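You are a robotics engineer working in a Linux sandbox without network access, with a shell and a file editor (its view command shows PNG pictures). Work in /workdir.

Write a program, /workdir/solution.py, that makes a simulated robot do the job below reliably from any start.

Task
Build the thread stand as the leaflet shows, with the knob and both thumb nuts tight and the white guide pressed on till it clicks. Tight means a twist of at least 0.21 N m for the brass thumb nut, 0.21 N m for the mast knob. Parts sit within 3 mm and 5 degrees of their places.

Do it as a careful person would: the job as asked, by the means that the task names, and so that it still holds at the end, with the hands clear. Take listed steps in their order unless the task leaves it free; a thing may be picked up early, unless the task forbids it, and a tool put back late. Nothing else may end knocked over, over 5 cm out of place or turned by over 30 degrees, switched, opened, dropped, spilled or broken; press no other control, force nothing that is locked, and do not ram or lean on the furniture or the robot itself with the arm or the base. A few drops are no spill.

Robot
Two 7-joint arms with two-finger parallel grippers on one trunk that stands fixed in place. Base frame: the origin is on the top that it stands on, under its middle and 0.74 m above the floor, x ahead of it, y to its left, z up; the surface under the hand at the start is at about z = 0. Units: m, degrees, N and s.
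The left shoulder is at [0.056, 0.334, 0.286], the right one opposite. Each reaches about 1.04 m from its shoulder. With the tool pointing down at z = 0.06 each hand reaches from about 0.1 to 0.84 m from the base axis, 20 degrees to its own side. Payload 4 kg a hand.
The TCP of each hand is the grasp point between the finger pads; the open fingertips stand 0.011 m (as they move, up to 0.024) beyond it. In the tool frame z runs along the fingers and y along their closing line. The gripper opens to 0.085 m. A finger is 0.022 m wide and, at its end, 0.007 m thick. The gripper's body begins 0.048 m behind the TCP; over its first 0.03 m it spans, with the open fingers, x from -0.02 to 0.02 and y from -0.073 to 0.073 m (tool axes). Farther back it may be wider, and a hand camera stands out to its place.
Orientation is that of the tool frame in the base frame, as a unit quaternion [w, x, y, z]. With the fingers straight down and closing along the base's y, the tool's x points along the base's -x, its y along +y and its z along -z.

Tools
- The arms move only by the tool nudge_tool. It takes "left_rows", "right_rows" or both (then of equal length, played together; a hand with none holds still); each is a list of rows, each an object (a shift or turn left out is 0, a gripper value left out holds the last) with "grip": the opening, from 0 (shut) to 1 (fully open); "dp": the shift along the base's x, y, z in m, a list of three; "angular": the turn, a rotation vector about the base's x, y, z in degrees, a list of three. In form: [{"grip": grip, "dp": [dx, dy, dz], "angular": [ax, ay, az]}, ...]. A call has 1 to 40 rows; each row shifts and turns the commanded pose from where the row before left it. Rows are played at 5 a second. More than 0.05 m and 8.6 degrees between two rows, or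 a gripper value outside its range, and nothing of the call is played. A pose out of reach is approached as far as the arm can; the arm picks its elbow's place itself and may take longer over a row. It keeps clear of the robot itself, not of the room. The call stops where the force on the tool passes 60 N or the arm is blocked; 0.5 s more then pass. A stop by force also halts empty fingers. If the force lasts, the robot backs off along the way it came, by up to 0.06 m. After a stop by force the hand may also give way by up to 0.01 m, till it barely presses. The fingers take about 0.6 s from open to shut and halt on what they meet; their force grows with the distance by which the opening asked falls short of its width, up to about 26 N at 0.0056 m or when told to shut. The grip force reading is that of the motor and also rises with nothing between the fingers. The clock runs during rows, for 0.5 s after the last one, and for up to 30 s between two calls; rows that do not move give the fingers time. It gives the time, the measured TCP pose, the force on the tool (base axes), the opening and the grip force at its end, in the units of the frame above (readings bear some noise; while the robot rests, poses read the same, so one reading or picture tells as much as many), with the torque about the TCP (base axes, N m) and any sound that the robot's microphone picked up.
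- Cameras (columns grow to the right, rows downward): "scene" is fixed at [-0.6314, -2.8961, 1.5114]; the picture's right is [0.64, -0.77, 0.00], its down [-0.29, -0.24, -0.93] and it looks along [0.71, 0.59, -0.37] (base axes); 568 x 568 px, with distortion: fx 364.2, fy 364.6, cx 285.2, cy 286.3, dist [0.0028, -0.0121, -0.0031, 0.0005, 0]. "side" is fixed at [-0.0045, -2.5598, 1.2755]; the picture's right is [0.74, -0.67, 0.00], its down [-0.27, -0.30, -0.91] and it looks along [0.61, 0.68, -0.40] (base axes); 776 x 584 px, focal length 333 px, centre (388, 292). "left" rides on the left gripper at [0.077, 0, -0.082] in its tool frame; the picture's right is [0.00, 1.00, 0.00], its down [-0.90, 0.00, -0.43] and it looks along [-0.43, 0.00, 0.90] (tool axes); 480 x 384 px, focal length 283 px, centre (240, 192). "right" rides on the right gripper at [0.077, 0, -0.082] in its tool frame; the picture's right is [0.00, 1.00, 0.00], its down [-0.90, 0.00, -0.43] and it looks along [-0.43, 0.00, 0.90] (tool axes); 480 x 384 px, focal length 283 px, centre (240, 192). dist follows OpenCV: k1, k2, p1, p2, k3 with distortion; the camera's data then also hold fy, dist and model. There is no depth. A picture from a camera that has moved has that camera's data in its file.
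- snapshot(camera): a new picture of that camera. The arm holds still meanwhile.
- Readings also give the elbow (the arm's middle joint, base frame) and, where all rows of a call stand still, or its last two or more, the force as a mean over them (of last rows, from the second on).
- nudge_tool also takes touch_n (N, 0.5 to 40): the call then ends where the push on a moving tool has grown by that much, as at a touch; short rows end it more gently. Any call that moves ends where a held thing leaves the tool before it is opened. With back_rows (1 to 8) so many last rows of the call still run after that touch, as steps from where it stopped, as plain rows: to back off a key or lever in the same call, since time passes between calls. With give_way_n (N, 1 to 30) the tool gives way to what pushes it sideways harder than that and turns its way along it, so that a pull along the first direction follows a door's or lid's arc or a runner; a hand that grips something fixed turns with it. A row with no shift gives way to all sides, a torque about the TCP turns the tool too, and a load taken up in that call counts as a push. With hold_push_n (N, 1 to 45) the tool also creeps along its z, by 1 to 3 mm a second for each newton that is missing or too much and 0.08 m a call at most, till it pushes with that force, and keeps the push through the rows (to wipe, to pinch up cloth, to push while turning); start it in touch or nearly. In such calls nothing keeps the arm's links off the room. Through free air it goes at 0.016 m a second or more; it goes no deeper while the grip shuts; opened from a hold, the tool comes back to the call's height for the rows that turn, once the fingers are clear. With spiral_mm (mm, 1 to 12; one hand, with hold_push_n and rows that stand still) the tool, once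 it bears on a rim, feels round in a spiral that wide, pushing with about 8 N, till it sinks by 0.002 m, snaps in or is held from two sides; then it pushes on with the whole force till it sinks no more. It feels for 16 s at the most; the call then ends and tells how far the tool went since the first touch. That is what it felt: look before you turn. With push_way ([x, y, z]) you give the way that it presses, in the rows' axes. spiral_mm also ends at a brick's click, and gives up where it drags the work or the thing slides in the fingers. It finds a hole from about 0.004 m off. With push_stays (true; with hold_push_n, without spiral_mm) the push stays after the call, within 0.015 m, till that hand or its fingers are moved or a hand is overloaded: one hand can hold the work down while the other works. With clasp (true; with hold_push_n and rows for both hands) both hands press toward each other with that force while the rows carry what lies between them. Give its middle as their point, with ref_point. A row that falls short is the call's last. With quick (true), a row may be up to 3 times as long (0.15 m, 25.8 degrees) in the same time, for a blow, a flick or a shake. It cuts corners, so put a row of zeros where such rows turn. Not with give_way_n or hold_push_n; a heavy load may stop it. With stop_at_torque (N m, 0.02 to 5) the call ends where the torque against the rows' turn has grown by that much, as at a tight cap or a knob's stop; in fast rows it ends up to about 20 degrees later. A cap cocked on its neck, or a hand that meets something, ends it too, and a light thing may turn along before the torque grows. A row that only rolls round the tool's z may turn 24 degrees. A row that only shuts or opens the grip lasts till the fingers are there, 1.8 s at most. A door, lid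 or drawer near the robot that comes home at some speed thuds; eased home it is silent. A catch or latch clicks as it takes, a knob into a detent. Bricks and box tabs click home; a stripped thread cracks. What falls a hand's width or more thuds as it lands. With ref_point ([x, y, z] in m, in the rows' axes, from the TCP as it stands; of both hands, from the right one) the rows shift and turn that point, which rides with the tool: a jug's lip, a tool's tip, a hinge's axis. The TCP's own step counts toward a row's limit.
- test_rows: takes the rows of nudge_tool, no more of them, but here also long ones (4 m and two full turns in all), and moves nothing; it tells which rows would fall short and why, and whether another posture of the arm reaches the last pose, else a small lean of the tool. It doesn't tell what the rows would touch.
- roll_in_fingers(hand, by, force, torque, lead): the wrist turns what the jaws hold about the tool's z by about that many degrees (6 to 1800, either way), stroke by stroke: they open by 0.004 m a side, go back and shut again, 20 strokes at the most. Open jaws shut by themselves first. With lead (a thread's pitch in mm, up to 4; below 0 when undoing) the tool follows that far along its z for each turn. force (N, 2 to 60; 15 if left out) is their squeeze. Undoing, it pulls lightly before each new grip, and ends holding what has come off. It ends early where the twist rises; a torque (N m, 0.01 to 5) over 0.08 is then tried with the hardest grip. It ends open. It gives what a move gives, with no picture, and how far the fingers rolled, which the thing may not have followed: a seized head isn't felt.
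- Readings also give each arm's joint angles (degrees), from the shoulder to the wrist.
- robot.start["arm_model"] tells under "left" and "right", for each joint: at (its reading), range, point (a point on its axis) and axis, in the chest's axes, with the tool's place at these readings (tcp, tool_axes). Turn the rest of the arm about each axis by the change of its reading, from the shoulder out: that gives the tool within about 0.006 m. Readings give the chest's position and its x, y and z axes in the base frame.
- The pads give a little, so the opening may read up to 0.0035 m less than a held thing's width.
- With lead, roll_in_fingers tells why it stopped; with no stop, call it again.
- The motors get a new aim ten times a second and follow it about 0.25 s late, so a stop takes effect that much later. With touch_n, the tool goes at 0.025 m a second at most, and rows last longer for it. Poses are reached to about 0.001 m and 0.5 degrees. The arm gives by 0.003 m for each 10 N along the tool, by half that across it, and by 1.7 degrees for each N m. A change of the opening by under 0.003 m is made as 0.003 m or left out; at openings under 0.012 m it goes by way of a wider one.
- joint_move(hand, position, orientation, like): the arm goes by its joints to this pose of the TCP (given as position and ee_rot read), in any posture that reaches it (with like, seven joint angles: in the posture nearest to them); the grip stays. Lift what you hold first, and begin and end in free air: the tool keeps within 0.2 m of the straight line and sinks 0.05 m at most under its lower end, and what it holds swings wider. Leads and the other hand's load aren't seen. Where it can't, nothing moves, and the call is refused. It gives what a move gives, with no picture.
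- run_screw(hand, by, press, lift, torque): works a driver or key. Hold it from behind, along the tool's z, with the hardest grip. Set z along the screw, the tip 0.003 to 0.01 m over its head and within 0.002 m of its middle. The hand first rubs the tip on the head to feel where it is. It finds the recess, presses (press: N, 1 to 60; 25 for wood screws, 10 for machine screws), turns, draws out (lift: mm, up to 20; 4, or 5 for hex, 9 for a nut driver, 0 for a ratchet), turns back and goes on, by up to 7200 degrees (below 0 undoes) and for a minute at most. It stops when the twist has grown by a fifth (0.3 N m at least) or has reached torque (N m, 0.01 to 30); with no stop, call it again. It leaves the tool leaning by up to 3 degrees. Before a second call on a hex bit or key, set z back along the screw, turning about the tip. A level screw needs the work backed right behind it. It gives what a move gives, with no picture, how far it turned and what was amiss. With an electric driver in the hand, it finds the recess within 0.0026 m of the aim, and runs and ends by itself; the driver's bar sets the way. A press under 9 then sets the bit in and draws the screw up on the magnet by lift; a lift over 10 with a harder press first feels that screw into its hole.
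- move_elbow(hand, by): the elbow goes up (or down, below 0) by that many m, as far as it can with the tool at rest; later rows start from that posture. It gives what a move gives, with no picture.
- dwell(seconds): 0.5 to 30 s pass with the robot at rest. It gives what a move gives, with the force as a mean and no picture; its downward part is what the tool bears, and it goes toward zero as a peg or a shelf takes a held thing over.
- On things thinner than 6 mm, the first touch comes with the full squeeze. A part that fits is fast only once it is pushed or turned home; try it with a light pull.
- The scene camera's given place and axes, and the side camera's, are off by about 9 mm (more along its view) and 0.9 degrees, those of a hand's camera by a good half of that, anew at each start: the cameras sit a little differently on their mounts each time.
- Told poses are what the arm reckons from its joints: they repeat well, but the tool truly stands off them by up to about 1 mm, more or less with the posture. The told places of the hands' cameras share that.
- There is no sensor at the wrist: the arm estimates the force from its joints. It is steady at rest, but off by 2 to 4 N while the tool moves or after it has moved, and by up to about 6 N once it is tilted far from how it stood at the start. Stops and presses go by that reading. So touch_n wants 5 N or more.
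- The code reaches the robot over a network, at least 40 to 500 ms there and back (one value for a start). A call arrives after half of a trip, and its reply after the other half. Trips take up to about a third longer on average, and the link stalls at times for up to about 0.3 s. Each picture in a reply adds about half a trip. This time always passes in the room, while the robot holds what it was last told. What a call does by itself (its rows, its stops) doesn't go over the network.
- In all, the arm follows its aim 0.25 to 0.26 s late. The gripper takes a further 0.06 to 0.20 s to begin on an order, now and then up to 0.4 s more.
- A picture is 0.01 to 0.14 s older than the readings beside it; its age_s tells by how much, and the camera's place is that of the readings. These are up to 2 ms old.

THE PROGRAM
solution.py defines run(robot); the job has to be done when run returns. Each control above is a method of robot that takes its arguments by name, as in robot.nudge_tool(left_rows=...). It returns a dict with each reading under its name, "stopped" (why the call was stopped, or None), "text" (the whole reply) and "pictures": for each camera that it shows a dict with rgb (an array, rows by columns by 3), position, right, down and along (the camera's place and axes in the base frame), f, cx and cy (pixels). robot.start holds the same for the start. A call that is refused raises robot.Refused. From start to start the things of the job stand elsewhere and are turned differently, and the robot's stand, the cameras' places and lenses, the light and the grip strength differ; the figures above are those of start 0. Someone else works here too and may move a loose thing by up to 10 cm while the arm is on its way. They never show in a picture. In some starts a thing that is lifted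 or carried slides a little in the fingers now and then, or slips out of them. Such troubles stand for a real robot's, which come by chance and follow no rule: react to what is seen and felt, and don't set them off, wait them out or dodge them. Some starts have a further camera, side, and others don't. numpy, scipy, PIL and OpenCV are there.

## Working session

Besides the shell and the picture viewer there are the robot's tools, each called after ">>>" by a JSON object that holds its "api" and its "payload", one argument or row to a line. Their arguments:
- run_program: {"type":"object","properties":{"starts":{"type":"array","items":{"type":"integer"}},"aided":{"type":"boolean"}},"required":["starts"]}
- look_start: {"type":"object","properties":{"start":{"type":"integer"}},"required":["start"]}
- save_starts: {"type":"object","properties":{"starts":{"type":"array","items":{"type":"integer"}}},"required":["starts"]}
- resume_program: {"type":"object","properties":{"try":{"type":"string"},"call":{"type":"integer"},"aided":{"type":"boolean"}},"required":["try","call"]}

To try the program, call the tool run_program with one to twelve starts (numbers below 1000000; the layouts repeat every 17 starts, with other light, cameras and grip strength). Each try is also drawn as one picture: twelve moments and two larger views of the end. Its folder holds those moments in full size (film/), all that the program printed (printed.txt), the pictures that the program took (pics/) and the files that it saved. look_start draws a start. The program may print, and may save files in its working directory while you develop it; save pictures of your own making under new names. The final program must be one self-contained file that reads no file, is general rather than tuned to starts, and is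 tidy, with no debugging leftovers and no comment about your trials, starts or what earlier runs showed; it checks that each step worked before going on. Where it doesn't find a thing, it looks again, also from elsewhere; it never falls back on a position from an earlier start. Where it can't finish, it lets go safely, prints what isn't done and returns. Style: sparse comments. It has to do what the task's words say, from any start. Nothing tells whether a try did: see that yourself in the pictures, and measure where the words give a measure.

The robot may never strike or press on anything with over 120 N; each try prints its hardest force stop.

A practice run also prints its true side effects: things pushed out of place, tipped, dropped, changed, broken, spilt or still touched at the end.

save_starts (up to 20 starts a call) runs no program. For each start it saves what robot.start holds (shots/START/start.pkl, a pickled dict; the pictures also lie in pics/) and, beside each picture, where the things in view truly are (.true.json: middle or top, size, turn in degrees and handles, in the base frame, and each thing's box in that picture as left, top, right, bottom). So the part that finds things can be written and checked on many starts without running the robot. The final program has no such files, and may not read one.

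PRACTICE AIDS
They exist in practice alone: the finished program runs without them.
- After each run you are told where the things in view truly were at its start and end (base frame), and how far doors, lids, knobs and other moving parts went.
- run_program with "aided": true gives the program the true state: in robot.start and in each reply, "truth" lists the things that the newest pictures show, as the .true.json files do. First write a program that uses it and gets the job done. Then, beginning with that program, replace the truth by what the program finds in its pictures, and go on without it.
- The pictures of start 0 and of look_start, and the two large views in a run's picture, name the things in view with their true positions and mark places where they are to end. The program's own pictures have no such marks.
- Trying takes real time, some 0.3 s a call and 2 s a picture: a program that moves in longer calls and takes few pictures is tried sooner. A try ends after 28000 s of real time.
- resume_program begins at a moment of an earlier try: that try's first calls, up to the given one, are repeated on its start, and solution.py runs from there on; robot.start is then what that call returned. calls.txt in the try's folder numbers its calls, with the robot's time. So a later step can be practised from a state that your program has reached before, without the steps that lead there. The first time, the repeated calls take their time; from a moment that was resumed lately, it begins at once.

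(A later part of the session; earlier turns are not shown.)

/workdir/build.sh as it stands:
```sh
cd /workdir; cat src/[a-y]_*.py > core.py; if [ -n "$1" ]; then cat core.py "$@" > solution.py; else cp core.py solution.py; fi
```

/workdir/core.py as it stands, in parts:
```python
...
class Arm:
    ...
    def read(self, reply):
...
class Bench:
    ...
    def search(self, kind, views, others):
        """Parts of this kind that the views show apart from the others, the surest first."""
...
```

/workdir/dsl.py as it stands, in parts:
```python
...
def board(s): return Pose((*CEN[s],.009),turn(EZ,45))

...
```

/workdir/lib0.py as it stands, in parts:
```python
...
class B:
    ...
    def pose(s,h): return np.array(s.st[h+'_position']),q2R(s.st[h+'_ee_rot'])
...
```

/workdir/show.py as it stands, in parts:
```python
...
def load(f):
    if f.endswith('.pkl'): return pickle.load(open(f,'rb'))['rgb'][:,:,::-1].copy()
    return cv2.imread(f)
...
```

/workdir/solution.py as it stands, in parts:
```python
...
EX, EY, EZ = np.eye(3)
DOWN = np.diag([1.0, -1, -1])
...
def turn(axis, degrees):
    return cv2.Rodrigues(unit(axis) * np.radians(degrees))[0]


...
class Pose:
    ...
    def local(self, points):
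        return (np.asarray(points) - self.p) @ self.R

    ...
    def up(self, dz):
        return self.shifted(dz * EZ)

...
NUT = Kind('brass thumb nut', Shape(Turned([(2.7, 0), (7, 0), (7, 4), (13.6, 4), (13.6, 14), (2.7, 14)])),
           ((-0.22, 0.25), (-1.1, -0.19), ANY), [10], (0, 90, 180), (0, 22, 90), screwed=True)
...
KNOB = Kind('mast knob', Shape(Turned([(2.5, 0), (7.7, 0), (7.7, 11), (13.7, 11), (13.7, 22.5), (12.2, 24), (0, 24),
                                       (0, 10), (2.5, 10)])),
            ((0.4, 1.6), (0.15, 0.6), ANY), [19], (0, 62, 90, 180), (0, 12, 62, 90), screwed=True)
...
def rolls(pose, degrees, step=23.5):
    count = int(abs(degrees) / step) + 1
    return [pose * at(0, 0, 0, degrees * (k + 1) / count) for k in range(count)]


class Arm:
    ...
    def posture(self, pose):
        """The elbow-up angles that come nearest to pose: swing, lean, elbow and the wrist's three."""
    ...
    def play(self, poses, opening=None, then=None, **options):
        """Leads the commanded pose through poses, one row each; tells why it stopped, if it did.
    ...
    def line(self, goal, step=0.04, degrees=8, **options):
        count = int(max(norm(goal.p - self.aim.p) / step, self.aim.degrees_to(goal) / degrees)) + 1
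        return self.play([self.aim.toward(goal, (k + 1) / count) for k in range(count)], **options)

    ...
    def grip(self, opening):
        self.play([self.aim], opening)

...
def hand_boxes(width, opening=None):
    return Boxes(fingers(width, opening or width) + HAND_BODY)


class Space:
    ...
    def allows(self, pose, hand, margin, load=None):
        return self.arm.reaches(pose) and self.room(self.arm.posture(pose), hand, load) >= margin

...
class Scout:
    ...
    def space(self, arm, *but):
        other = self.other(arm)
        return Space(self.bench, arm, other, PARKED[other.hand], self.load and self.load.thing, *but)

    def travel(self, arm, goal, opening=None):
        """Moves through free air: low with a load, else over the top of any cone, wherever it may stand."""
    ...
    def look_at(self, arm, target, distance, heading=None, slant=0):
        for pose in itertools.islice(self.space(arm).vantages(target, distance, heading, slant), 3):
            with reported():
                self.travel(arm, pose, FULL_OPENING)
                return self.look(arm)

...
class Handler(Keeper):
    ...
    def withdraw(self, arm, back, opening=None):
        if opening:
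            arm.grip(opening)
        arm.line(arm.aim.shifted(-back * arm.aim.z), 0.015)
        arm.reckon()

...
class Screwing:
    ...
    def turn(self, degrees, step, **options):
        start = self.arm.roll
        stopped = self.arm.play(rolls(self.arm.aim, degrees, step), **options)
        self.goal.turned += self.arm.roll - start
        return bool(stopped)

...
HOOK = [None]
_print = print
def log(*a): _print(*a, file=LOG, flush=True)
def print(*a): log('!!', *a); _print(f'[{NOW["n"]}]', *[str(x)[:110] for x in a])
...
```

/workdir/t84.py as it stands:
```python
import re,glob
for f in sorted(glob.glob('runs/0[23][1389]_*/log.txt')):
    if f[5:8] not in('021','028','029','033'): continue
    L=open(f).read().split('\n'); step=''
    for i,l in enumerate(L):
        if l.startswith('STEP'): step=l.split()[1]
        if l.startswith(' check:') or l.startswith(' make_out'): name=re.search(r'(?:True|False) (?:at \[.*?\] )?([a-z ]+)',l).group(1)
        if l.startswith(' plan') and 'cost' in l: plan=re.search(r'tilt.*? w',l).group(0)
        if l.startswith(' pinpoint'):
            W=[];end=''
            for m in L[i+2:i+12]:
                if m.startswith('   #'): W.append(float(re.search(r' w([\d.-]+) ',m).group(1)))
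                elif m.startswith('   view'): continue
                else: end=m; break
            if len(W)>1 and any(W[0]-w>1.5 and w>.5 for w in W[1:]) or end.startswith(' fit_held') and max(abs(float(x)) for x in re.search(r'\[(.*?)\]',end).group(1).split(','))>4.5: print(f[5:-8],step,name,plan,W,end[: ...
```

```bash
cd /workdir; sed -e "s/runs\/0\[23\]\[1389\]_/runs\/0[23][0-9]_/; s/('021','028','029','033')/('020','024','027','030','031')/" t84.py > t85.py; python3 t85.py | awk '{print substr($0,1,170)}' | grep -v "fit_held" | head -30; cat src/a_head.py | head -30
```

```text
020_start23 14 orange yarn cone  tilt 0 tool [0.0, 0.0, 77.7] w [45.9, 42.5, 54.9] DROP orange yarn cone 4 [225.5, 53.2, 181.0]
024_start57 4 tension disc  tilt 0 tool [0.0, 0.0, 23.2] w [29.5, 19.2] !! the tension disc did not come up
024_start57 13 purple yarn cone  tilt 0 tool [0.0, 0.0, 77.7] w [48.5, 42.8, 54.8] DROP purple yarn cone 4 [-198.8, 75.4, 187.1]
027_start66 13 purple yarn cone  tilt 0 tool [0.0, 0.0, 77.7] w [45.9, 43.5, 0.0] !! the purple yarn cone slipped out
027_start69 14 orange yarn cone  tilt 15 tool [4.5, 0.0, 82.6] w [45.2, 43.2, 0.0] !! the orange yarn cone slipped out
030_start82 3 cone holder  tilt 0 tool [0.0, 0.0, 41.6] w [33.6, 19.7] !! the cone holder did not come up
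"""Builds the thread stand: finds each part with the hand cameras, fits it, and checks it."""
import contextlib
import copy
import functools
import itertools

import cv2
import numpy as np
from scipy.spatial import ConvexHull
from scipy.spatial.transform import Rotation

MM = 1e-3
EX, EY, EZ = np.eye(3)
DOWN = np.diag([1.0, -1, -1])


class Trouble(Exception):
    """A step went wrong; it may be tried again."""


@contextlib.contextmanager
def reported():
    try:
        yield
    except Trouble as trouble:
        print(trouble)


# ---------------------------------------------------------------- geometry
```

```bash
cd /workdir; export OMP_NUM_THREADS=1; sh build.sh; awk 'length>120' src/*; cat > lint.py <<'E'
import ast,re,collections,builtins
s=open('solution.py').read(); T=ast.parse(s)
words=collections.Counter(re.findall(r'\w+',s))
for n in ast.walk(T):
    if isinstance(n,(ast.FunctionDef,ast.ClassDef)) and words[n.name]<2 and not n.name.startswith('__'): print('unused def',n.name)
    if isinstance(n,ast.FunctionDef):
        st={x.id for x in ast.walk(n) if isinstance(x,ast.Name) and isinstance(x.ctx,ast.Store)}|{a.arg for a in n.args.args}
        ld={x.id for x in ast.walk(n) if isinstance(x,ast.Name) and isinstance(x.ctx,ast.Load)}
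        if st-ld-{'_','self'}: print('unused in',n.name,st-ld-{'_','self'})
names={x.id for x in ast.walk(T) if isinstance(x,ast.Name) and isinstance(x.ctx,ast.Store)}|{x.arg for x in ast.walk(T) if isinstance(x,ast.arg)}|{x.name for x in ast.walk(T) if isinstance(x,(ast.FunctionDef,ast.ClassDef,ast.ExceptHandler))}|{(x.asname or x.name) for x in ast.walk(T) if isinstance(x,ast.alias)}
print('undefined',{x.id for x in ast.walk(T) if isinstance(x,ast.Name)}-names-set(dir(builtins)))
print('once',[n for n in names if n and words[n]<2])
at={x.attr for x in ast.walk(T) if isinstance(x,ast.Attribute) and isinstance(x.ctx,ast.Store)}-{x.attr for x in ast.walk(T) if isinstance(x,ast.Attribute) and isinstance(x.ctx,ast.Load)}
print('attrs never read',at); print([l for l in s.split('\n') if re.search(r'open\(|pickle|truth|import os',l)]); print(len(s.split('\n')))
E
python3 lint.py; grep -n "#" solution.py | cut -c1-140; (timeout 500 python3 t26.py 3 > o1.txt 2>&1 & timeout 500 python3 t26.py 13 > o2.txt 2>&1; wait); cat o1.txt o2.txt; cmp core.py solution.py
```

```text
unused in surface {'n'}
undefined set()
once ['__call__', '__mul__']
attrs never read set()
[]
2286
29:# ---------------------------------------------------------------- geometry
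127:# ---------------------------------------------------------------- shapes (sizes in mm)
285:# ---------------------------------------------------------------- the kit
390:# Where the board holds the parts that come racked, from the middle of the base.
396:# The leaflet's steps: the part, its place on the base, and the height (mm) of the post or socket that it goes on.
407:# ---------------------------------------------------------------- pictures
645:# ---------------------------------------------------------------- the arms
650:STROKE = 130  # degrees of roll either way in screwing
651:GIVE = 0.3 * MM  # per newton along the tool
807:# ---------------------------------------------------------------- the bench
1094:# ---------------------------------------------------------------- room to move
1259:# ---------------------------------------------------------------- grasps
1261:# Where on a finger's pad a part may be held, the best first: mm across the finger and back from its tip.
1264:ROOMY, TIGHT = 3 * MM, 1 * MM  # room round the hand as it takes a part
1515:# ---------------------------------------------------------------- looking about
1520:# Looks over the bench: the aim (mm from the base's middle, along the board), the distance and the camera's side.
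1651:# ---------------------------------------------------------------- keeping track of the parts
1656:        self.veer = 0  # degrees by which the next search looks from elsewhere
1657:        self.blanks = []  # places where a part seemed to be and was not
1828:# ---------------------------------------------------------------- taking and putting
2029:# ---------------------------------------------------------------- screwing
2094:# ---------------------------------------------------------------- building
s 3 na guide:r93t30 | robot 719s calls 280 cpu 55s
s 13 na guide:r111t60>[-160 -120] humb nut:l49t15>[-160 -100] arn cone:l54t105>[-124 -200] arn cone:r59t60>[-160 -200] | robot 827s calls 320 cpu 73s
```

```bash
cd /workdir; cp solution.py final_034.py
```

```text
(no output)
```

>>> {"api": "run_program", "payload": {
  "starts": [110,111,112,113,114,115,116,117,118,119,120,121]
}}

```text
start 110: the program ran to its end; ended at 969 s after 413 calls; force stops 0; side effects: none; picture: runs/034_start110/film.png
truly, at the start (base frame, m): cork pad middle [0.404, -0.183, 0.014], turned 111.0 degrees; tension disc middle [0.387, -0.04, 0.021], turned 45.0 degrees; tension disc middle [0.343, -0.084, 0.021], turned 45.0 degrees; purple yarn cone middle [0.129, -0.209, 0.056], turned -39.0 degrees; cork pad middle [0.599, 0.282, 0.014], turned 42.0 degrees; tension disc middle [0.606, 0.179, 0.021], turned 45.0 degrees; cone holder middle [0.564, 0.376, 0.032], turned -60.0 degrees; tension disc middle [0.65, 0.223, 0.021], turned 45.0 degrees; tension spring middle [0.691, 0.264, 0.028], turned 45.0 degrees; green mast middle [0.308, -0.23, 0.075], turned 45.0 degrees; orange yarn cone middle [0.634, 0.456, 0.061], turned -70.0 degrees;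 silver mast middle [0.795, 0.258, 0.079], turned 45.0 degrees; guide arm middle [0.56, 0.006, 0.022], turned 45.0 degrees; china guide middle [0.458, -0.074, 0.018], turned 171.0 degrees; mast knob middle [0.518, 0.241, 0.021], turned 85.0 degrees; brass thumb nut middle [0.686, -0.018, 0.007], turned 31.0 degrees
truly, at the end (base frame, m): cork pad middle [0.406, 0.068, 0.028], turned 148.0 degrees; tension disc middle [0.465, 0.009, 0.04], turned 48.0 degrees; purple yarn cone middle [0.406, 0.067, 0.089], turned -38.0 degrees; tension disc middle [0.558, 0.102, 0.04], turned 26.0 degrees; green mast middle [0.452, 0.115, 0.092], turned 133.0 degrees; orange yarn cone middle [0.5, 0.16, 0.089], turned -114.0 degrees; silver mast middle [0.453, 0.115, 0.206], turned 44.0 degrees; guide arm middle [0.453, 0.114, 0.262], turned 45.0 degrees; china guide middle [0.512, 0.055, 0.045], turned -53.0 degrees; mast knob middle [0.453, 0.115, 0.279], turned 125.0 degrees; brass thumb nut middle [0.558, 0.102, 0.067], turned 155.0 degrees; brass thumb nut middle [0.465, 0.008, 0.067], turned 21.0 degrees
truly, parts that move: brown carton back bottom flap turns from 90 (shut) to 0 (open) degrees: 0 at the start, 0 to 0 on the way, 0 at the end; brown carton left bottom flap turns from 90 (shut) to 0 (open) degrees: 0 at the start, 0 to 0 on the way, 0 at the end
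The thread stand is built.

start 111: the program ran to its end; ended at 1320 s after 508 calls; force stops 0; side effects: none; picture: runs/034_start111/film.png
truly, at the start (base frame, m): cone holder middle [0.392, -0.081, 0.036], turned -164.0 degrees; cork pad middle [0.201, -0.189, 0.005], turned -159.0 degrees; purple yarn cone middle [0.15, -0.034, 0.065], turned -133.0 degrees; cork pad middle [0.745, 0.146, 0.005], turned -13.0 degrees; tension disc middle [0.606, 0.25, 0.021], turned 45.0 degrees; cone holder middle [0.691, 0.257, 0.036], turned 129.0 degrees; tension spring middle [0.691, 0.334, 0.028], turned 45.0 degrees; green mast middle [0.308, -0.159, 0.075], turned 45.0 degrees; orange yarn cone middle [0.504, 0.506, 0.056], turned 52.0 degrees; silver mast middle [0.795, 0.329, 0.079], turned 45.0 degrees; guide arm middle [0.56, 0.076, 0.022], turned 45.0 degrees; mast knob middle [0.547, 0.337, 0.021], turned -75.0 degrees; brass thumb nut middle [0.872, 0.354, 0.007], turned 103.0 degrees; thread stand leaflet middle [0.307, 0.333, 0.133], turned 44.0 degrees; thread stand base middle [0.474, 0.163, 0.054], turned 45.0 degrees; thread stand board middle [0.488, 0.148, 0.015], turned 45.0 degrees
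truly, at the end (base frame, m): cone holder middle [0.405, 0.139, 0.06], turned -165.0 degrees; cork pad middle [0.497, 0.232, 0.028], turned -129.0 degrees; tension disc middle [0.464, 0.079, 0.04], turned 16.0 degrees; purple yarn cone middle [0.405, 0.138, 0.089], turned -99.0 degrees; cork pad middle [0.405, 0.139, 0.028], turned 4.0 degrees; cone holder middle [0.497, 0.232, 0.06], turned 128.0 degrees; tension disc middle [0.557, 0.173, 0.04], turned 14.0 degrees; green mast middle [0.451, 0.186, 0.092], turned 45.0 degrees; orange yarn cone middle [0.497, 0.232, 0.089], turned 53.0 degrees; silver mast middle [0.451, 0.186, 0.206], turned -135.0 degrees; guide arm middle [0.451, 0.186, 0.262], turned 45.0 degrees; china guide middle [0.51, 0.126, 0.045], turned -29.0 degrees; mast knob middle [0.451, 0.186, 0.279], turned -26.0 degrees; brass thumb nut middle [0.464, 0.08, 0.067], turned 56.0 degrees; brass thumb nut middle [0.557, 0.173, 0.067], turned 39.0 degrees; thread stand leaflet middle [0.307, 0.333, 0.133], turned 44.0 degrees
truly, parts that move: brown carton back bottom flap turns from 90 (shut) to 0 (open) degrees: 0 at the start, 0 to 0 on the way, 0 at the end; brown carton left bottom flap turns from 90 (shut) to 0 (open) degrees: 0 at the start, 0 to 0 on the way, 0 at the end
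the brass thumb nut slipped out
the silver mast slipped out
The thread stand is built.

start 112: the program ran to its end; ended at 1196 s after 480 calls; force stops 0; side effects: none; picture: runs/034_start112/film.png
truly, at the start (base frame, m): cone holder middle [0.272, -0.067, 0.036], turned -135.0 degrees; cork pad middle [0.39, -0.182, 0.014], turned 18.0 degrees; tension disc middle [0.387, -0.04, 0.021], turned 45.0 degrees; tension disc middle [0.343, -0.084, 0.021], turned 45.0 degrees; purple yarn cone middle [0.172, -0.084, 0.065], turned -98.0 degrees; cork pad middle [0.742, 0.064, 0.005], turned 66.0 degrees; tension disc middle [0.606, 0.179, 0.021], turned 45.0 degrees; cone holder middle [0.679, -0.017, 0.027], turned 79.0 degrees; tension disc middle [0.65, 0.223, 0.021], turned 45.0 degrees; tension spring middle [0.691, 0.264, 0.028], turned 45.0 degrees; green mast middle [0.308, -0.23, 0.075], turned 45.0 degrees; orange yarn cone middle [0.588, 0.367, 0.065], turned 27.0 degrees; silver mast middle [0.795, 0.258, 0.079], turned 45.0 degrees; guide arm middle [0.56, 0.006, 0.022], turned 45.0 degrees; china guide middle [0.32, 0.044, 0.018], turned 150.0 degrees; mast knob middle [0.653, 0.093, 0.021], turned 94.0 degrees
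truly, at the end (base frame, m): cone holder middle [0.405, 0.068, 0.06], turned -166.0 degrees; cork pad middle [0.405, 0.068, 0.028], turned 51.0 degrees; tension disc middle [0.465, 0.009, 0.04], turned 58.0 degrees; purple yarn cone middle [0.405, 0.068, 0.089], turned -127.0 degrees; cone holder middle [0.498, 0.161, 0.06], turned -93.0 degrees; tension disc middle [0.557, 0.102, 0.04], turned 47.0 degrees; green mast middle [0.451, 0.114, 0.092], turned 133.0 degrees; orange yarn cone middle [0.498, 0.161, 0.089], turned 27.0 degrees; silver mast middle [0.451, 0.114, 0.206], turned 45.0 degrees; guide arm middle [0.451, 0.114, 0.262], turned 45.0 degrees; china guide middle [0.511, 0.055, 0.045], turned -51.0 degrees; mast knob middle [0.451, 0.114, 0.279], turned 80.0 degrees; brass thumb nut middle [0.464, 0.009, 0.067], turned 61.0 degrees; brass thumb nut middle [0.558, 0.102, 0.067], turned 80.0 degrees
truly, parts that move: brown carton back bottom flap turns from 90 (shut) to 0 (open) degrees: 0 at the start, 0 to 0 on the way, 0 at the end; brown carton left bottom flap turns from 90 (shut) to 0 (open) degrees: 0 at the start, 0 to 0 on the way, 0 at the end
the cone holder slipped out
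the purple yarn cone did not come up
the green mast slipped out
The thread stand is built.

start 113: the program ran to its end; ended at 1080 s after 444 calls; force stops 0; side effects: none; picture: runs/034_start113/film.png
truly, at the start (base frame, m): cone holder middle [0.363, -0.215, 0.036], turned 122.0 degrees; cork pad middle [0.282, -0.296, 0.012], turned -137.0 degrees; tension disc middle [0.387, -0.04, 0.021], turned 45.0 degrees; tension disc middle [0.343, -0.084, 0.021], turned 45.0 degrees; purple yarn cone middle [0.154, -0.2, 0.06], turned 56.0 degrees; cork pad middle [0.63, -0.049, 0.005], turned 58.0 degrees; tension disc middle [0.606, 0.179, 0.021], turned 45.0 degrees; cone holder middle [0.672, 0.483, 0.027], turned 68.0 degrees; tension disc middle [0.65, 0.223, 0.021], turned 45.0 degrees; tension spring middle [0.691, 0.264, 0.028], turned 45.0 degrees; green mast middle [0.308, -0.23, 0.075], turned 45.0 degrees; orange yarn cone middle [0.766, 0.325, 0.065], turned -76.0 degrees; silver mast middle [0.795, 0.258, 0.079], turned 45.0 degrees; guide arm middle [0.56, 0.006, 0.022], turned 45.0 degrees; china guide middle [0.314, 0.064, 0.018], turned -93.0 degrees; mast knob middle [0.676, 0.117, 0.021], turned 20.0 degrees
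truly, at the end (base frame, m): cone holder middle [0.405, 0.068, 0.06], turned 172.0 degrees; cork pad middle [0.498, 0.161, 0.028], turned -119.0 degrees; tension disc middle [0.464, 0.009, 0.04], turned 53.0 degrees; purple yarn cone middle [0.405, 0.068, 0.089], turned 139.0 degrees; cork pad middle [0.405, 0.068, 0.028], turned 80.0 degrees; cone holder middle [0.498, 0.161, 0.06], turned 0.0 degrees; tension disc middle [0.558, 0.102, 0.04], turned 25.0 degrees; green mast middle [0.452, 0.115, 0.092], turned 134.0 degrees; orange yarn cone middle [0.498, 0.161, 0.089], turned -66.0 degrees; silver mast middle [0.452, 0.115, 0.206], turned 45.0 degrees; guide arm middle [0.452, 0.115, 0.262], turned 44.0 degrees; china guide middle [0.511, 0.055, 0.045], turned -45.0 degrees; mast knob middle [0.452, 0.115, 0.279], turned 9.0 degrees; brass thumb nut middle [0.558, 0.102, 0.067], turned 168.0 degrees; brass thumb nut middle [0.464, 0.009, 0.067], turned 159.0 degrees; thread stand leaflet middle [0.316, 0.291, 0.133], turned 49.0 degrees
truly, parts that move: brown carton back bottom flap turns from 90 (shut) to 0 (open) degrees: 0 at the start, 0 to 0 on the way, 0 at the end; brown carton left bottom flap turns from 90 (shut) to 0 (open) degrees: 0 at the start, 0 to 0 on the way, 0 at the end
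The thread stand is built.

start 114: the program ran to its end; ended at 1321 s after 475 calls; force stops 0; side effects: none; picture: runs/034_start114/film.png
truly, at the start (base frame, m): cone holder middle [0.117, -0.178, 0.019], turned -56.0 degrees; purple yarn cone middle [0.246, 0.0, 0.065], turned 1.0 degrees; cork pad middle [0.741, 0.443, 0.005], turned 0.0 degrees; tension disc middle [0.571, 0.214, 0.021], turned 45.0 degrees; tension disc middle [0.614, 0.258, 0.021], turned 45.0 degrees; tension spring middle [0.655, 0.299, 0.028], turned 45.0 degrees; green mast middle [0.272, -0.194, 0.075], turned 45.0 degrees; orange yarn cone middle [0.468, 0.525, 0.056], turned -173.0 degrees; silver mast middle [0.76, 0.293, 0.079], turned 45.0 degrees; guide arm middle [0.525, 0.041, 0.022], turned 45.0 degrees; mast knob middle [0.494, 0.294, 0.021], turned -33.0 degrees; brass thumb nut middle [0.538, -0.054, 0.007], turned 100.0 degrees; thread stand leaflet middle [0.286, 0.309, 0.133], turned 46.0 degrees
truly, at the end (base frame, m): cone holder middle [0.369, 0.104, 0.06], turned -173.0 degrees; cork pad middle [0.37, 0.104, 0.028], turned -119.0 degrees; tension disc middle [0.429, 0.044, 0.04], turned 14.0 degrees; purple yarn cone middle [0.369, 0.103, 0.089], turned -28.0 degrees; cone holder middle [0.462, 0.196, 0.06], turned 129.0 degrees; tension disc middle [0.522, 0.137, 0.04], turned 12.0 degrees; green mast middle [0.416, 0.15, 0.092], turned 43.0 degrees; orange yarn cone middle [0.463, 0.196, 0.089], turned 167.0 degrees; silver mast middle [0.416, 0.15, 0.206], turned -45.0 degrees; guide arm middle [0.416, 0.15, 0.262], turned 45.0 degrees; china guide middle [0.475, 0.09, 0.045], turned -42.0 degrees; mast knob middle [0.416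, 0.15, 0.279], turned -45.0 degrees; brass thumb nut middle [0.522, 0.137, 0.067], turned -119.0 degrees; brass thumb nut middle [0.428, 0.044, 0.067], turned 118.0 degrees; thread stand leaflet middle [0.286, 0.309, 0.133], turned 46.0 degrees
truly, parts that move: brown carton back bottom flap turns from 90 (shut) to 0 (open) degrees: 0 at the start, 0 to 0 on the way, 0 at the end; brown carton left bottom flap turns from 90 (shut) to 0 (open) degrees: 0 at the start, 0 to 0 on the way, 0 at the end
The thread stand is built.

start 115: the simulator could not run this start; take another

start 116: the program ran to its end; ended at 1276 s after 489 calls; force stops 0; side effects: none; picture: runs/034_start116/film.png
truly, at the start (base frame, m): cork pad middle [0.382, -0.144, 0.014], turned -88.0 degrees; purple yarn cone middle [0.189, -0.005, 0.065], turned -158.0 degrees; cork pad middle [0.655, 0.031, 0.005], turned -109.0 degrees; tension disc middle [0.606, 0.25, 0.021], turned 45.0 degrees; cone holder middle [0.61, 0.33, 0.036], turned -169.0 degrees; tension disc middle [0.65, 0.293, 0.021], turned 45.0 degrees; tension spring middle [0.691, 0.334, 0.028], turned 45.0 degrees; green mast middle [0.308, -0.159, 0.075], turned 45.0 degrees; orange yarn cone middle [0.88, 0.319, 0.061], turned 137.0 degrees; silver mast middle [0.795, 0.329, 0.079], turned 45.0 degrees; guide arm middle [0.56, 0.076, 0.022], turned 45.0 degrees; china guide middle [0.362, 0.191, 0.018], turned -77.0 degrees; mast knob middle [0.52, 0.323, 0.021], turned 130.0 degrees; brass thumb nut middle [0.733, 0.45, 0.016], turned 97.0 degrees; thread stand leaflet middle [0.328, 0.355, 0.133], turned 45.0 degrees; thread stand base middle [0.474, 0.163, 0.054], turned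 45.0 degrees
truly, at the end (base frame, m): cone holder middle [0.498, 0.232, 0.06], turned 36.0 degrees; tension disc middle [0.464, 0.08, 0.04], turned 46.0 degrees; purple yarn cone middle [0.406, 0.139, 0.089], turned -127.0 degrees; cork pad middle [0.405, 0.139, 0.028], turned -108.0 degrees; tension disc middle [0.557, 0.174, 0.04], turned 46.0 degrees; green mast middle [0.451, 0.186, 0.092], turned 132.0 degrees; orange yarn cone middle [0.498, 0.232, 0.089], turned 116.0 degrees; silver mast middle [0.451, 0.186, 0.206], turned 45.0 degrees; guide arm middle [0.451, 0.186, 0.262], turned 45.0 degrees; china guide middle [0.511, 0.127, 0.045], turned 0.0 degrees; mast knob middle [0.451, 0.186, 0.279], turned 123.0 degrees; brass thumb nut middle [0.464, 0.08, 0.067], turned -23.0 degrees; brass thumb nut middle [0.557, 0.174, 0.067], turned 65.0 degrees; thread stand leaflet middle [0.328, 0.355, 0.133], turned 45.0 degrees
truly, parts that move: brown carton back bottom flap turns from 90 (shut) to 0 (open) degrees: 0 at the start, 0 to 0 on the way, 0 at the end; brown carton left bottom flap turns from 90 (shut) to 0 (open) degrees: 0 at the start, 0 to 0 on the way, 0 at the end
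the cone holder slipped out
The thread stand is built.

start 117: the program ran to its end; ended at 1061 s after 454 calls; force stops 0; side effects: none; picture: runs/034_start117/film.png
truly, at the start (base frame, m): cone holder middle [0.262, -0.078, 0.036], turned 48.0 degrees; cork pad middle [0.39, -0.162, 0.014], turned -116.0 degrees; tension disc middle [0.387, -0.04, 0.021], turned 45.0 degrees; tension disc middle [0.343, -0.084, 0.021], turned 45.0 degrees; cork pad middle [0.557, -0.132, 0.005], turned -110.0 degrees; tension disc middle [0.606, 0.179, 0.021], turned 45.0 degrees; cone holder middle [0.607, 0.332, 0.036], turned -115.0 degrees; tension disc middle [0.65, 0.223, 0.021], turned 45.0 degrees; tension spring middle [0.691, 0.264, 0.028], turned 45.0 degrees; green mast middle [0.308, -0.23, 0.075], turned 45.0 degrees; orange yarn cone middle [0.809, 0.103, 0.056], turned -38.0 degrees; silver mast middle [0.795, 0.258, 0.079], turned 45.0 degrees; guide arm middle [0.56, 0.006, 0.022], turned 45.0 degrees; china guide middle [0.333, 0.039, 0.018], turned 39.0 degrees; mast knob middle [0.676, 0.124, 0.021], turned 87.0 degrees; brass thumb nut middle [0.815, 0.33, 0.011], turned 139.0 degrees
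truly, at the end (base frame, m): cone holder middle [0.405, 0.068, 0.06], turned 39.0 degrees; cork pad middle [0.404, 0.068, 0.028], turned -88.0 degrees; tension disc middle [0.464, 0.008, 0.04], turned 47.0 degrees; purple yarn cone middle [0.405, 0.068, 0.089], turned -85.0 degrees; cork pad middle [0.497, 0.162, 0.028], turned -67.0 degrees; cone holder middle [0.497, 0.161, 0.06], turned -114.0 degrees; tension disc middle [0.557, 0.102, 0.04], turned 24.0 degrees; green mast middle [0.451, 0.115, 0.092], turned 45.0 degrees; orange yarn cone middle [0.497, 0.161, 0.089], turned -18.0 degrees; silver mast middle [0.45, 0.115, 0.206], turned 46.0 degrees; guide arm middle [0.45, 0.115, 0.262], turned 45.0 degrees; china guide middle [0.51, 0.055, 0.045], turned -44.0 degrees; mast knob middle [0.45, 0.115, 0.279], turned 74.0 degrees; brass thumb nut middle [0.463, 0.009, 0.067], turned 14.0 degrees; brass thumb nut middle [0.557, 0.102, 0.067], turned -159.0 degrees
The thread stand is built.

start 118: the program ran to its end; ended at 1367 s after 524 calls; force stops 0; side effects: none; picture: runs/034_start118/film.png
truly, at the start (base frame, m): cone holder middle [0.152, -0.173, 0.015], turned 129.0 degrees; cork pad middle [0.423, -0.11, 0.014], turned 109.0 degrees; purple yarn cone middle [0.214, -0.278, 0.024], turned 128.0 degrees; cork pad middle [0.54, -0.079, 0.005], turned -30.0 degrees; tension disc middle [0.606, 0.25, 0.021], turned 45.0 degrees; cone holder middle [0.572, 0.397, 0.036], turned -52.0 degrees; tension disc middle [0.65, 0.293, 0.021], turned 45.0 degrees; tension spring middle [0.691, 0.334, 0.028], turned 45.0 degrees; green mast middle [0.308, -0.159, 0.075], turned 45.0 degrees; orange yarn cone middle [0.699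, 0.408, 0.065], turned -42.0 degrees; silver mast middle [0.795, 0.329, 0.079], turned 45.0 degrees; guide arm middle [0.56, 0.076, 0.022], turned 45.0 degrees; china guide middle [0.429, 0.269, 0.018], turned -141.0 degrees; mast knob middle [0.531, 0.301, 0.021], turned -103.0 degrees; brass thumb nut middle [0.83, 0.404, 0.007], turned -110.0 degrees; thread stand leaflet middle [0.268, 0.291, 0.133], turned 43.0 degrees
truly, at the end (base frame, m): cone holder middle [0.498, 0.233, 0.06], turned 87.0 degrees; cork pad middle [0.406, 0.139, 0.028], turned 169.0 degrees; tension disc middle [0.465, 0.08, 0.04], turned 46.0 degrees; purple yarn cone middle [0.405, 0.139, 0.089], turned 43.0 degrees; cork pad middle [0.498, 0.233, 0.028], turned -33.0 degrees; cone holder middle [0.405, 0.139, 0.06], turned -61.0 degrees; tension disc middle [0.557, 0.174, 0.04], turned 46.0 degrees; green mast middle [0.451, 0.186, 0.092], turned 135.0 degrees; orange yarn cone middle [0.497, 0.233, 0.089], turned -49.0 degrees; silver mast middle [0.451, 0.186, 0.206], turned 45.0 degrees; guide arm middle [0.451, 0.186, 0.262], turned 44.0 degrees; china guide middle [0.511, 0.127, 0.045], turned -52.0 degrees; mast knob middle [0.451, 0.186, 0.279], turned -46.0 degrees; brass thumb nut middle [0.464, 0.08, 0.067], turned -155.0 degrees; brass thumb nut middle [0.558, 0.174, 0.067], turned -23.0 degrees; thread stand leaflet middle [0.268, 0.291, 0.133], turned 43.0 degrees
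truly, parts that move: brown carton back bottom flap turns from 90 (shut) to 0 (open) degrees: 0 at the start, 0 to 0 on the way, 0 at the end; brown carton left bottom flap turns from 90 (shut) to 0 (open) degrees: 0 at the start, 0 to 0 on the way, 0 at the end
the purple yarn cone slipped out
The thread stand is built.

start 119: the program ran to its end; ended at 1149 s after 443 calls; force stops 0; side effects: none; picture: runs/034_start119/film.png
truly, at the start (base frame, m): cone holder middle [0.194, -0.181, 0.027], turned -156.0 degrees; cork pad middle [0.433, -0.107, 0.014], turned 45.0 degrees; tension disc middle [0.422, -0.005, 0.021], turned 45.0 degrees; tension disc middle [0.378, -0.049, 0.021], turned 45.0 degrees; purple yarn cone middle [0.228, -0.095, 0.065], turned -38.0 degrees; tension spring middle [0.337, -0.09, 0.028], turned 45.0 degrees; cork pad middle [0.809, 0.401, 0.013], turned 61.0 degrees; tension disc middle [0.641, 0.214, 0.021], turned 45.0 degrees; cone holder middle [0.725, 0.427, 0.036], turned -26.0 degrees; tension disc middle [0.685, 0.258, 0.021], turned 45.0 degrees; tension spring middle [0.726, 0.299, 0.028], turned 45.0 degrees; green mast middle [0.343, -0.194, 0.075], turned 45.0 degrees; orange yarn cone middle [0.706, 0.033, 0.056], turned -78.0 degrees; silver mast middle [0.831, 0.293, 0.079], turned 45.0 degrees; guide arm middle [0.595, 0.041, 0.022], turned 45.0 degrees; china guide middle [0.358, 0.01, 0.018], turned 122.0 degrees
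truly, at the end (base frame, m): cone holder middle [0.44, 0.104, 0.06], turned -95.0 degrees; tension disc middle [0.5, 0.045, 0.04], turned 45.0 degrees; purple yarn cone middle [0.441, 0.103, 0.089], turned 12.0 degrees; cork pad middle [0.533, 0.197, 0.028], turned 45.0 degrees; tension disc middle [0.593, 0.138, 0.04], turned 16.0 degrees; green mast middle [0.487, 0.151, 0.092], turned 134.0 degrees; orange yarn cone middle [0.534, 0.198, 0.089], turned -138.0 degrees; silver mast middle [0.487, 0.151, 0.206], turned -45.0 degrees; guide arm middle [0.487, 0.151, 0.262], turned 45.0 degrees; china guide middle [0.546, 0.091, 0.045], turned -30.0 degrees; mast knob middle [0.487, 0.151, 0.279], turned -160.0 degrees; brass thumb nut middle [0.499, 0.045, 0.067], turned -128.0 degrees; brass thumb nut middle [0.593, 0.138, 0.067], turned 103.0 degrees
truly, parts that move: brown carton left bottom flap turns from 90 (shut) to 0 (open) degrees: 0 at the start, 0 to 0 on the way, 0 at the end; brown carton back bottom flap turns from 90 (shut) to 0 (open) degrees: 0 at the start, 0 to 0 on the way, 0 at the end
The thread stand is built.

start 120: the program ran to its end; ended at 1302 s after 493 calls; force stops 0; side effects: none; picture: runs/034_start120/film.png
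truly, at the start (base frame, m): cone holder middle [0.273, -0.265, 0.027], turned -106.0 degrees; tension disc middle [0.422, -0.005, 0.021], turned 45.0 degrees; tension disc middle [0.378, -0.049, 0.021], turned 45.0 degrees; purple yarn cone middle [0.323, -0.004, 0.065], turned -130.0 degrees; tension spring middle [0.337, -0.09, 0.028], turned 45.0 degrees; cork pad middle [0.893, 0.211, 0.005], turned -53.0 degrees; tension disc middle [0.641, 0.214, 0.021], turned 45.0 degrees; cone holder middle [0.568, 0.452, 0.015], turned -114.0 degrees; tension disc middle [0.685, 0.258, 0.021], turned 45.0 degrees; tension spring middle [0.726, 0.299, 0.028], turned 45.0 degrees; green mast middle [0.343, -0.194, 0.075], turned 45.0 degrees; orange yarn cone middle [0.761, 0.482, 0.056], turned -106.0 degrees; silver mast middle [0.831, 0.293, 0.079], turned 45.0 degrees; guide arm middle [0.595, 0.041, 0.022], turned 45.0 degrees; china guide middle [0.491, 0.259, 0.018], turned 97.0 degrees; mast knob middle [0.697, 0.136, 0.021], turned -137.0 degrees
truly, at the end (base frame, m): cork pad middle [0.441, 0.104, 0.028], turned -96.0 degrees; tension disc middle [0.499, 0.044, 0.04], turned 13.0 degrees; purple yarn cone middle [0.441, 0.103, 0.089], turned -100.0 degrees; tension disc middle [0.593, 0.138, 0.04], turned 51.0 degrees; green mast middle [0.487, 0.15, 0.092], turned 133.0 degrees; orange yarn cone middle [0.533, 0.196, 0.089], turned -175.0 degrees; silver mast middle [0.487, 0.15, 0.206], turned -44.0 degrees; guide arm middle [0.487, 0.15, 0.262], turned 45.0 degrees; china guide middle [0.546, 0.091, 0.045], turned -126.0 degrees; mast knob middle [0.487, 0.15, 0.279], turned -67.0 degrees; brass thumb nut middle [0.499, 0.044, 0.067], turned -70.0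 degrees; brass thumb nut middle [0.593, 0.138, 0.067], turned 86.0 degrees; thread stand leaflet middle [0.298, 0.264, 0.133], turned 47.0 degrees
truly, parts that move: brown carton back bottom flap turns from 90 (shut) to 0 (open) degrees: 0 at the start, 0 to 0 on the way, 0 at the end; brown carton left bottom flap turns from 90 (shut) to 0 (open) degrees: 0 at the start, 0 to 0 on the way, 0 at the end
the brass thumb nut slipped out
The thread stand is built.

start 121: the program ran to its end; ended at 1241 s after 440 calls; force stops 0; side effects: none; picture: runs/034_start121/film.png
truly, at the start (base frame, m): cone holder middle [0.276, 0.035, 0.036], turned 1.0 degrees; cork pad middle [0.407, -0.166, 0.014], turned -41.0 degrees; tension disc middle [0.422, -0.005, 0.021], turned 45.0 degrees; tension disc middle [0.378, -0.049, 0.021], turned 45.0 degrees; purple yarn cone middle [0.211, -0.182, 0.06], turned 168.0 degrees; tension spring middle [0.337, -0.09, 0.028], turned 45.0 degrees; cork pad middle [0.614, 0.363, 0.014], turned -142.0 degrees; tension disc middle [0.641, 0.214, 0.021], turned 45.0 degrees; cone holder middle [0.914, 0.259, 0.027], turned 12.0 degrees; tension disc middle [0.685, 0.258, 0.021], turned 45.0 degrees; green mast middle [0.343, -0.194, 0.075], turned 45.0 degrees; orange yarn cone middle [0.715, 0.438, 0.065], turned -43.0 degrees; silver mast middle [0.831, 0.293, 0.079], turned 45.0 degrees; guide arm middle [0.595, 0.041, 0.022], turned 45.0 degrees; china guide middle [0.495, 0.271, 0.018], turned 160.0 degrees; mast knob middle [0.59, 0.279, 0.021], turned 45.0 degrees
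truly, at the end (base frame, m): cork pad middle [0.441, 0.104, 0.028], turned 5.0 degrees; tension disc middle [0.5, 0.045, 0.04], turned 13.0 degrees; purple yarn cone middle [0.44, 0.105, 0.089], turned -97.0 degrees; cone holder middle [0.534, 0.197, 0.06], turned -30.0 degrees; tension disc middle [0.592, 0.138, 0.04], turned 47.0 degrees; green mast middle [0.487, 0.151, 0.092], turned 133.0 degrees; orange yarn cone middle [0.533, 0.198, 0.089], turned -73.0 degrees; silver mast middle [0.487, 0.151, 0.206], turned 135.0 degrees; guide arm middle [0.487, 0.151, 0.262], turned 45.0 degrees; china guide middle [0.546, 0.092, 0.045], turned -46.0 degrees; mast knob middle [0.487, 0.151, 0.279], turned 30.0 degrees; brass thumb nut middle [0.5, 0.045, 0.067], turned 179.0 degrees; brass thumb nut middle [0.593, 0.138, 0.067], turned -48.0 degrees; thread stand leaflet middle [0.313, 0.286, 0.133], turned 42.0 degrees
truly, parts that move: brown carton back bottom flap turns from 90 (shut) to 0 (open) degrees: 0 at the start, 0 to 0 on the way, 0 at the end; brown carton left bottom flap turns from 90 (shut) to 0 (open) degrees: 0 at the start, 0 to 0 on the way, 0 at the end
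the brass thumb nut is not where it was
The thread stand is built.
```

```bash
cd /workdir; ls runs/034_start116 runs/034_start116/film; ls runs/034_start116/pics | tail -4; python3 -c "
from PIL import Image; print(Image.open('runs/034_start116/film.png').size)"
```

```text
runs/034_start116:
calls.txt
film
film.png
pics
printed.txt
solution.py

runs/034_start116/film:
00_0s.png
01_45s.png
02_74s.png
03_164s.png
04_208s.png
05_297s.png
06_385s.png
07_544s.png
08_677s.png
09_931s.png
10_1097s.png
11_1276s.png
531_left.json
531_left.png
538_left.json
538_left.png
(1280, 1000)
```

View /workdir/runs/034_start116/film.png

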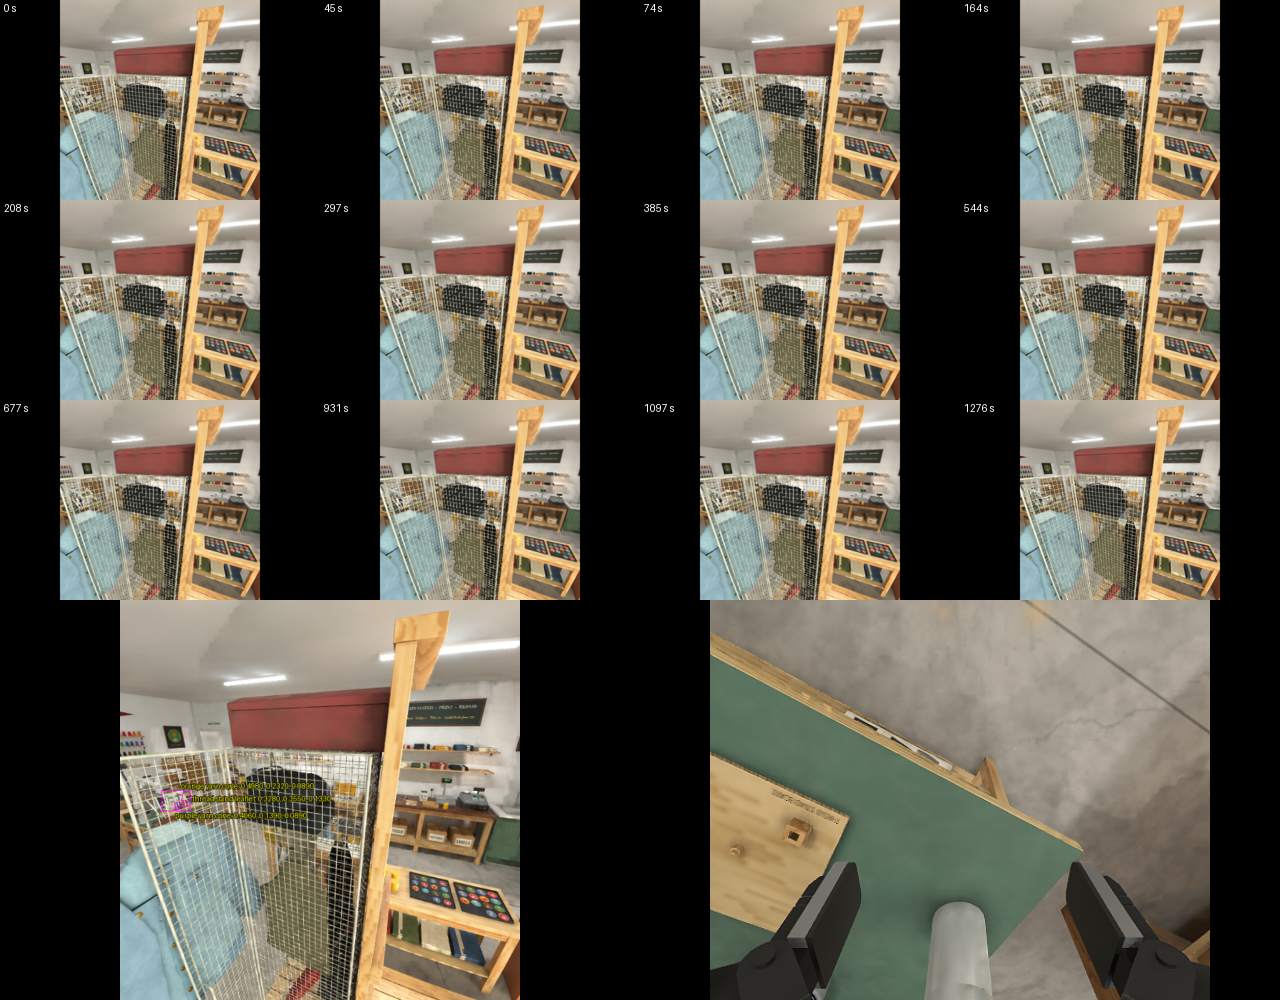

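```bash
cd /workdir; cat mk.py; python3 - <<'E'
import pickle,glob
for r in sorted(glob.glob('runs/033_*')):
    F=[]
    for f in sorted(glob.glob(r+'/v[0-9]*.pkl'))[-8:]:
        d=pickle.load(open(f,'rb'))
        if d['tag']=='hover': F.append((d['hand'][0],d['extra']['now']['last'][d['hand']+'_finger_force']))
    if F: print(r,F,f[-8:],open(r+'/calls.txt').read().split('\n')[-2])
E
awk '/^STEP 18/,0' runs/033_start99/log.txt | tail -24 | cut -c1-150
```

```text
"""mk.py [stop=N] [state=FILE] [extra.py..]: dev build"""
import sys,os,base64,pickle
os.system('sh build.sh dev.py'); s=open('solution.py').read()
for a in sys.argv[1:]:
    if a.startswith('stop='): s+=f'STOP = {a[5:]}\n'
    elif a.startswith('state='):
        d=pickle.load(open(a[6:],'rb')); d=d.get('extra',d); print('resume at call',d['now']['n']); s+=f'STATE = {base64.b64encode(pickle.dumps(d))!r}\n'
    else: s+=open(a).read()
open('solution.py','w').write(s)
runs/033_start100 [('l', 22.5), ('l', 22.8)] v125.pkl 529 1521.7 s nudge_tool
runs/033_start101 [('r', 27.9), ('l', 28.1)] v150.pkl 602 1510.0 s nudge_tool
runs/033_start102 [('l', 42.8), ('l', 43.2)] v112.pkl 451 1076.2 s nudge_tool
runs/033_start103 [('l', 32.1), ('l', 32.1)] v113.pkl 462 1210.8 s nudge_tool
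runs/033_start104 [('l', 43.4), ('l', 44.1)] v118.pkl 482 1266.7 s nudge_tool
runs/033_start105 [('l', 29.6), ('l', 29.7)] v105.pkl 444 1192.9 s nudge_tool
runs/033_start107 [('l', 21.0), ('l', 20.3)] v124.pkl 501 1324.6 s nudge_tool
runs/033_start108 [('l', 42.0), ('l', 41.8)] v104.pkl 426 1039.1 s nudge_tool
runs/033_start98 [('l', 42.9), ('l', 42.8)] v118.pkl 480 1348.5 s nudge_tool
runs/033_start99 [('l', 44.5), ('l', 43.8)] v117.pkl 468 1143.5 s nudge_tool
   #451 t1118.1 l4 [0.9, 32.0, 291.4] F[1.4, 0.1, -0.7] w27.9 J3,7 4,-21 e0.69  
   #452 t1120.2 l11 [1.4, 31.9, 291.4] F[1.8, 1.5, -0.7] w27.9 J3,7 3,-12 e0.69 {'stop_at_torque': 0.5} {'stopped': 'row 5 (: the torque grew by the a
   #453 t1122.4 l4 [1.3, 31.8, 291.5] F[1.8, -0.1, -0.7] w27.5 J3,7 3,-11 e0.69  
   #454 t1123.8 l15 [1.5, 31.7, 291.5] F[1.2, 0.5, -1.4] w27.5 J3,7 2,-6 e0.69 {'stop_at_torque': 0.28} {'stopped': 'row 4 (: the torque grew by the a
   #455 t1125.8 l4 [0.9, 31.4, 292.1] F[0.9, -0.3, -0.3] w27.5 J3,7 2,-6 e0.69  
   #456 t1127.7 l15 [0.9, 31.3, 292.1] F[0.7, 0.4, -0.7] w27.5 J3,7 -1,6 e0.69 {'stop_at_torque': 0.28} {'stopped': 'row 6 (: the torque grew by the a
 tighten: True turned 2217 range -130 130 
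   #457 t1128.7 l1 [0.8, 31.1, 292.0] F[0.7, 0.0, -1.0] w36.1 J3,7 -1,7 e0.69  
   #458 t1130.0 l4 [0.6, 31.5, 336.9] F[1.3, 0.3, -0.8] w36.1 J3,7 -1,7 e0.69  
   view 116 #459 let_go
 seat_in: 0.44 1.6 
 skew: -5.1 
   #460 t1131.2 l1 [0.6, 31.4, 336.7] F[1.3, 0.3, -0.6] w36.1 J3,7 -1,7 e0.69  
   #461 t1133.0 l5 [0.5, 31.3, 291.8] F[1.5, 1.7, -0.7] w36.1 J3,7 -1,6 e0.69  
   #462 t1134.2 l1 [0.5, 31.3, 292.0] F[1.6, 1.2, 0.2] w27.5 J3,7 -1,7 e0.69  
   #463 t1136.0 l6 [0.6, 31.3, 292.0] F[-0.4, 1.5, -0.5] w27.5 J3,7 -0,2 e0.69 {'stop_at_torque': 0.22} 
   #464 t1137.1 l1 [0.5, 31.4, 292.0] F[-0.1, 1.4, -0.8] w36.1 J3,7 -0,2 e0.69  
   #465 t1138.3 l3 [0.3, 31.5, 336.5] F[1.1, 0.8, -2.0] w36.1 J3,7 -0,2 e0.69  
   view 117 #466 square
 skew: -0.1 
!! The thread stand is built.
   #467 t1139.9 r1 [-478.8, -344.8, 290.8] F[0.9, 0.1, 1.2] w84.7 J3,7 9,2 e0.70  
   #468 t1143.5 l11 [284.7, 303.8, 331.8] F[1.5, 0.1, -1.9] w84.7 J3,7 21,9 e0.67  
END t1143.5 calls 468 views 117 cpu 136
```

```bash
cd /workdir; cat > exp10.py <<'E'

def hook(b):
    for a in b.arms.values():
        a.read(b.robot.r.start); a.aim = a.pose
    B = b.bench; arm = b.arms['left']
    b.look_at(b.arms['right'], B.board([0, 0.1, 0.13]), 0.4, 135, -30) or b.look_at(arm, B.board([0, 0.1, 0.13]), 0.4)
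    b.look_at(b.arms['right'], B.board([0, 0.1, 0.13]), 0.4, -45, 45)
    b.look_at(b.arms['right'], B.board([0, -0.04, 0.04]), 0.2, -45, -30)
    for t in [t for t in B.parts if t.kind is KNOB] + [t for t in B.parts if t.kind is NUT]:
        arm = b.arms['left' if B.board.local(t.middle)[0] > -0.05 else 'right']
        p = t.pose.p + EZ * (0.0294 if t.kind is NUT else 0.034)
        sp = b.space(arm, t); hand = hand_boxes(0.027, 0.037)
        poses = [Pose(p, turn(EZ, y) @ DOWN) for y in range(0, 360, 15)]
        poses = [q for q in poses if all(sp.allows(q.up(h) * at(0, 0, 0, r), hand, 0.003) for h in (0, 0.045) for r in (0, -20, -45))]
        if not poses: _print('no pose', t.kind.name); continue
        q = min(poses, key=lambda q: abs(arm.posture(q)[5]))
        b.travel(arm, q.up(0.045), 0.037); arm.line(q, 0.01)
        Z = []
        for k in range(16):
            arm.play(rolls(arm.aim, 0.5 * (-1) ** k)); Z.append(arm.reply[arm.hand + '_wrist_torque'][2])
        arm.grip(0); T = []
        for k in range(64):
            arm.play(rolls(arm.aim, -0.6)); T.append(arm.reply[arm.hand + '_wrist_torque'][2])
        _print(t.kind.name, arm.hand, 'free %.2f sd %.2f' % (np.mean(Z), np.std(Z)), 'undo, mean per 4.8 deg:', np.round(np.reshape(T, (-1, 8)).mean(1) - np.mean(Z), 2))
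        log(T)
        b.withdraw(arm, 0.045, 0.037)
HOOK[0] = hook
E
python3 mk.py state=runs/033_start107/v124.pkl exp10.py
```

```text
resume at call 499
```

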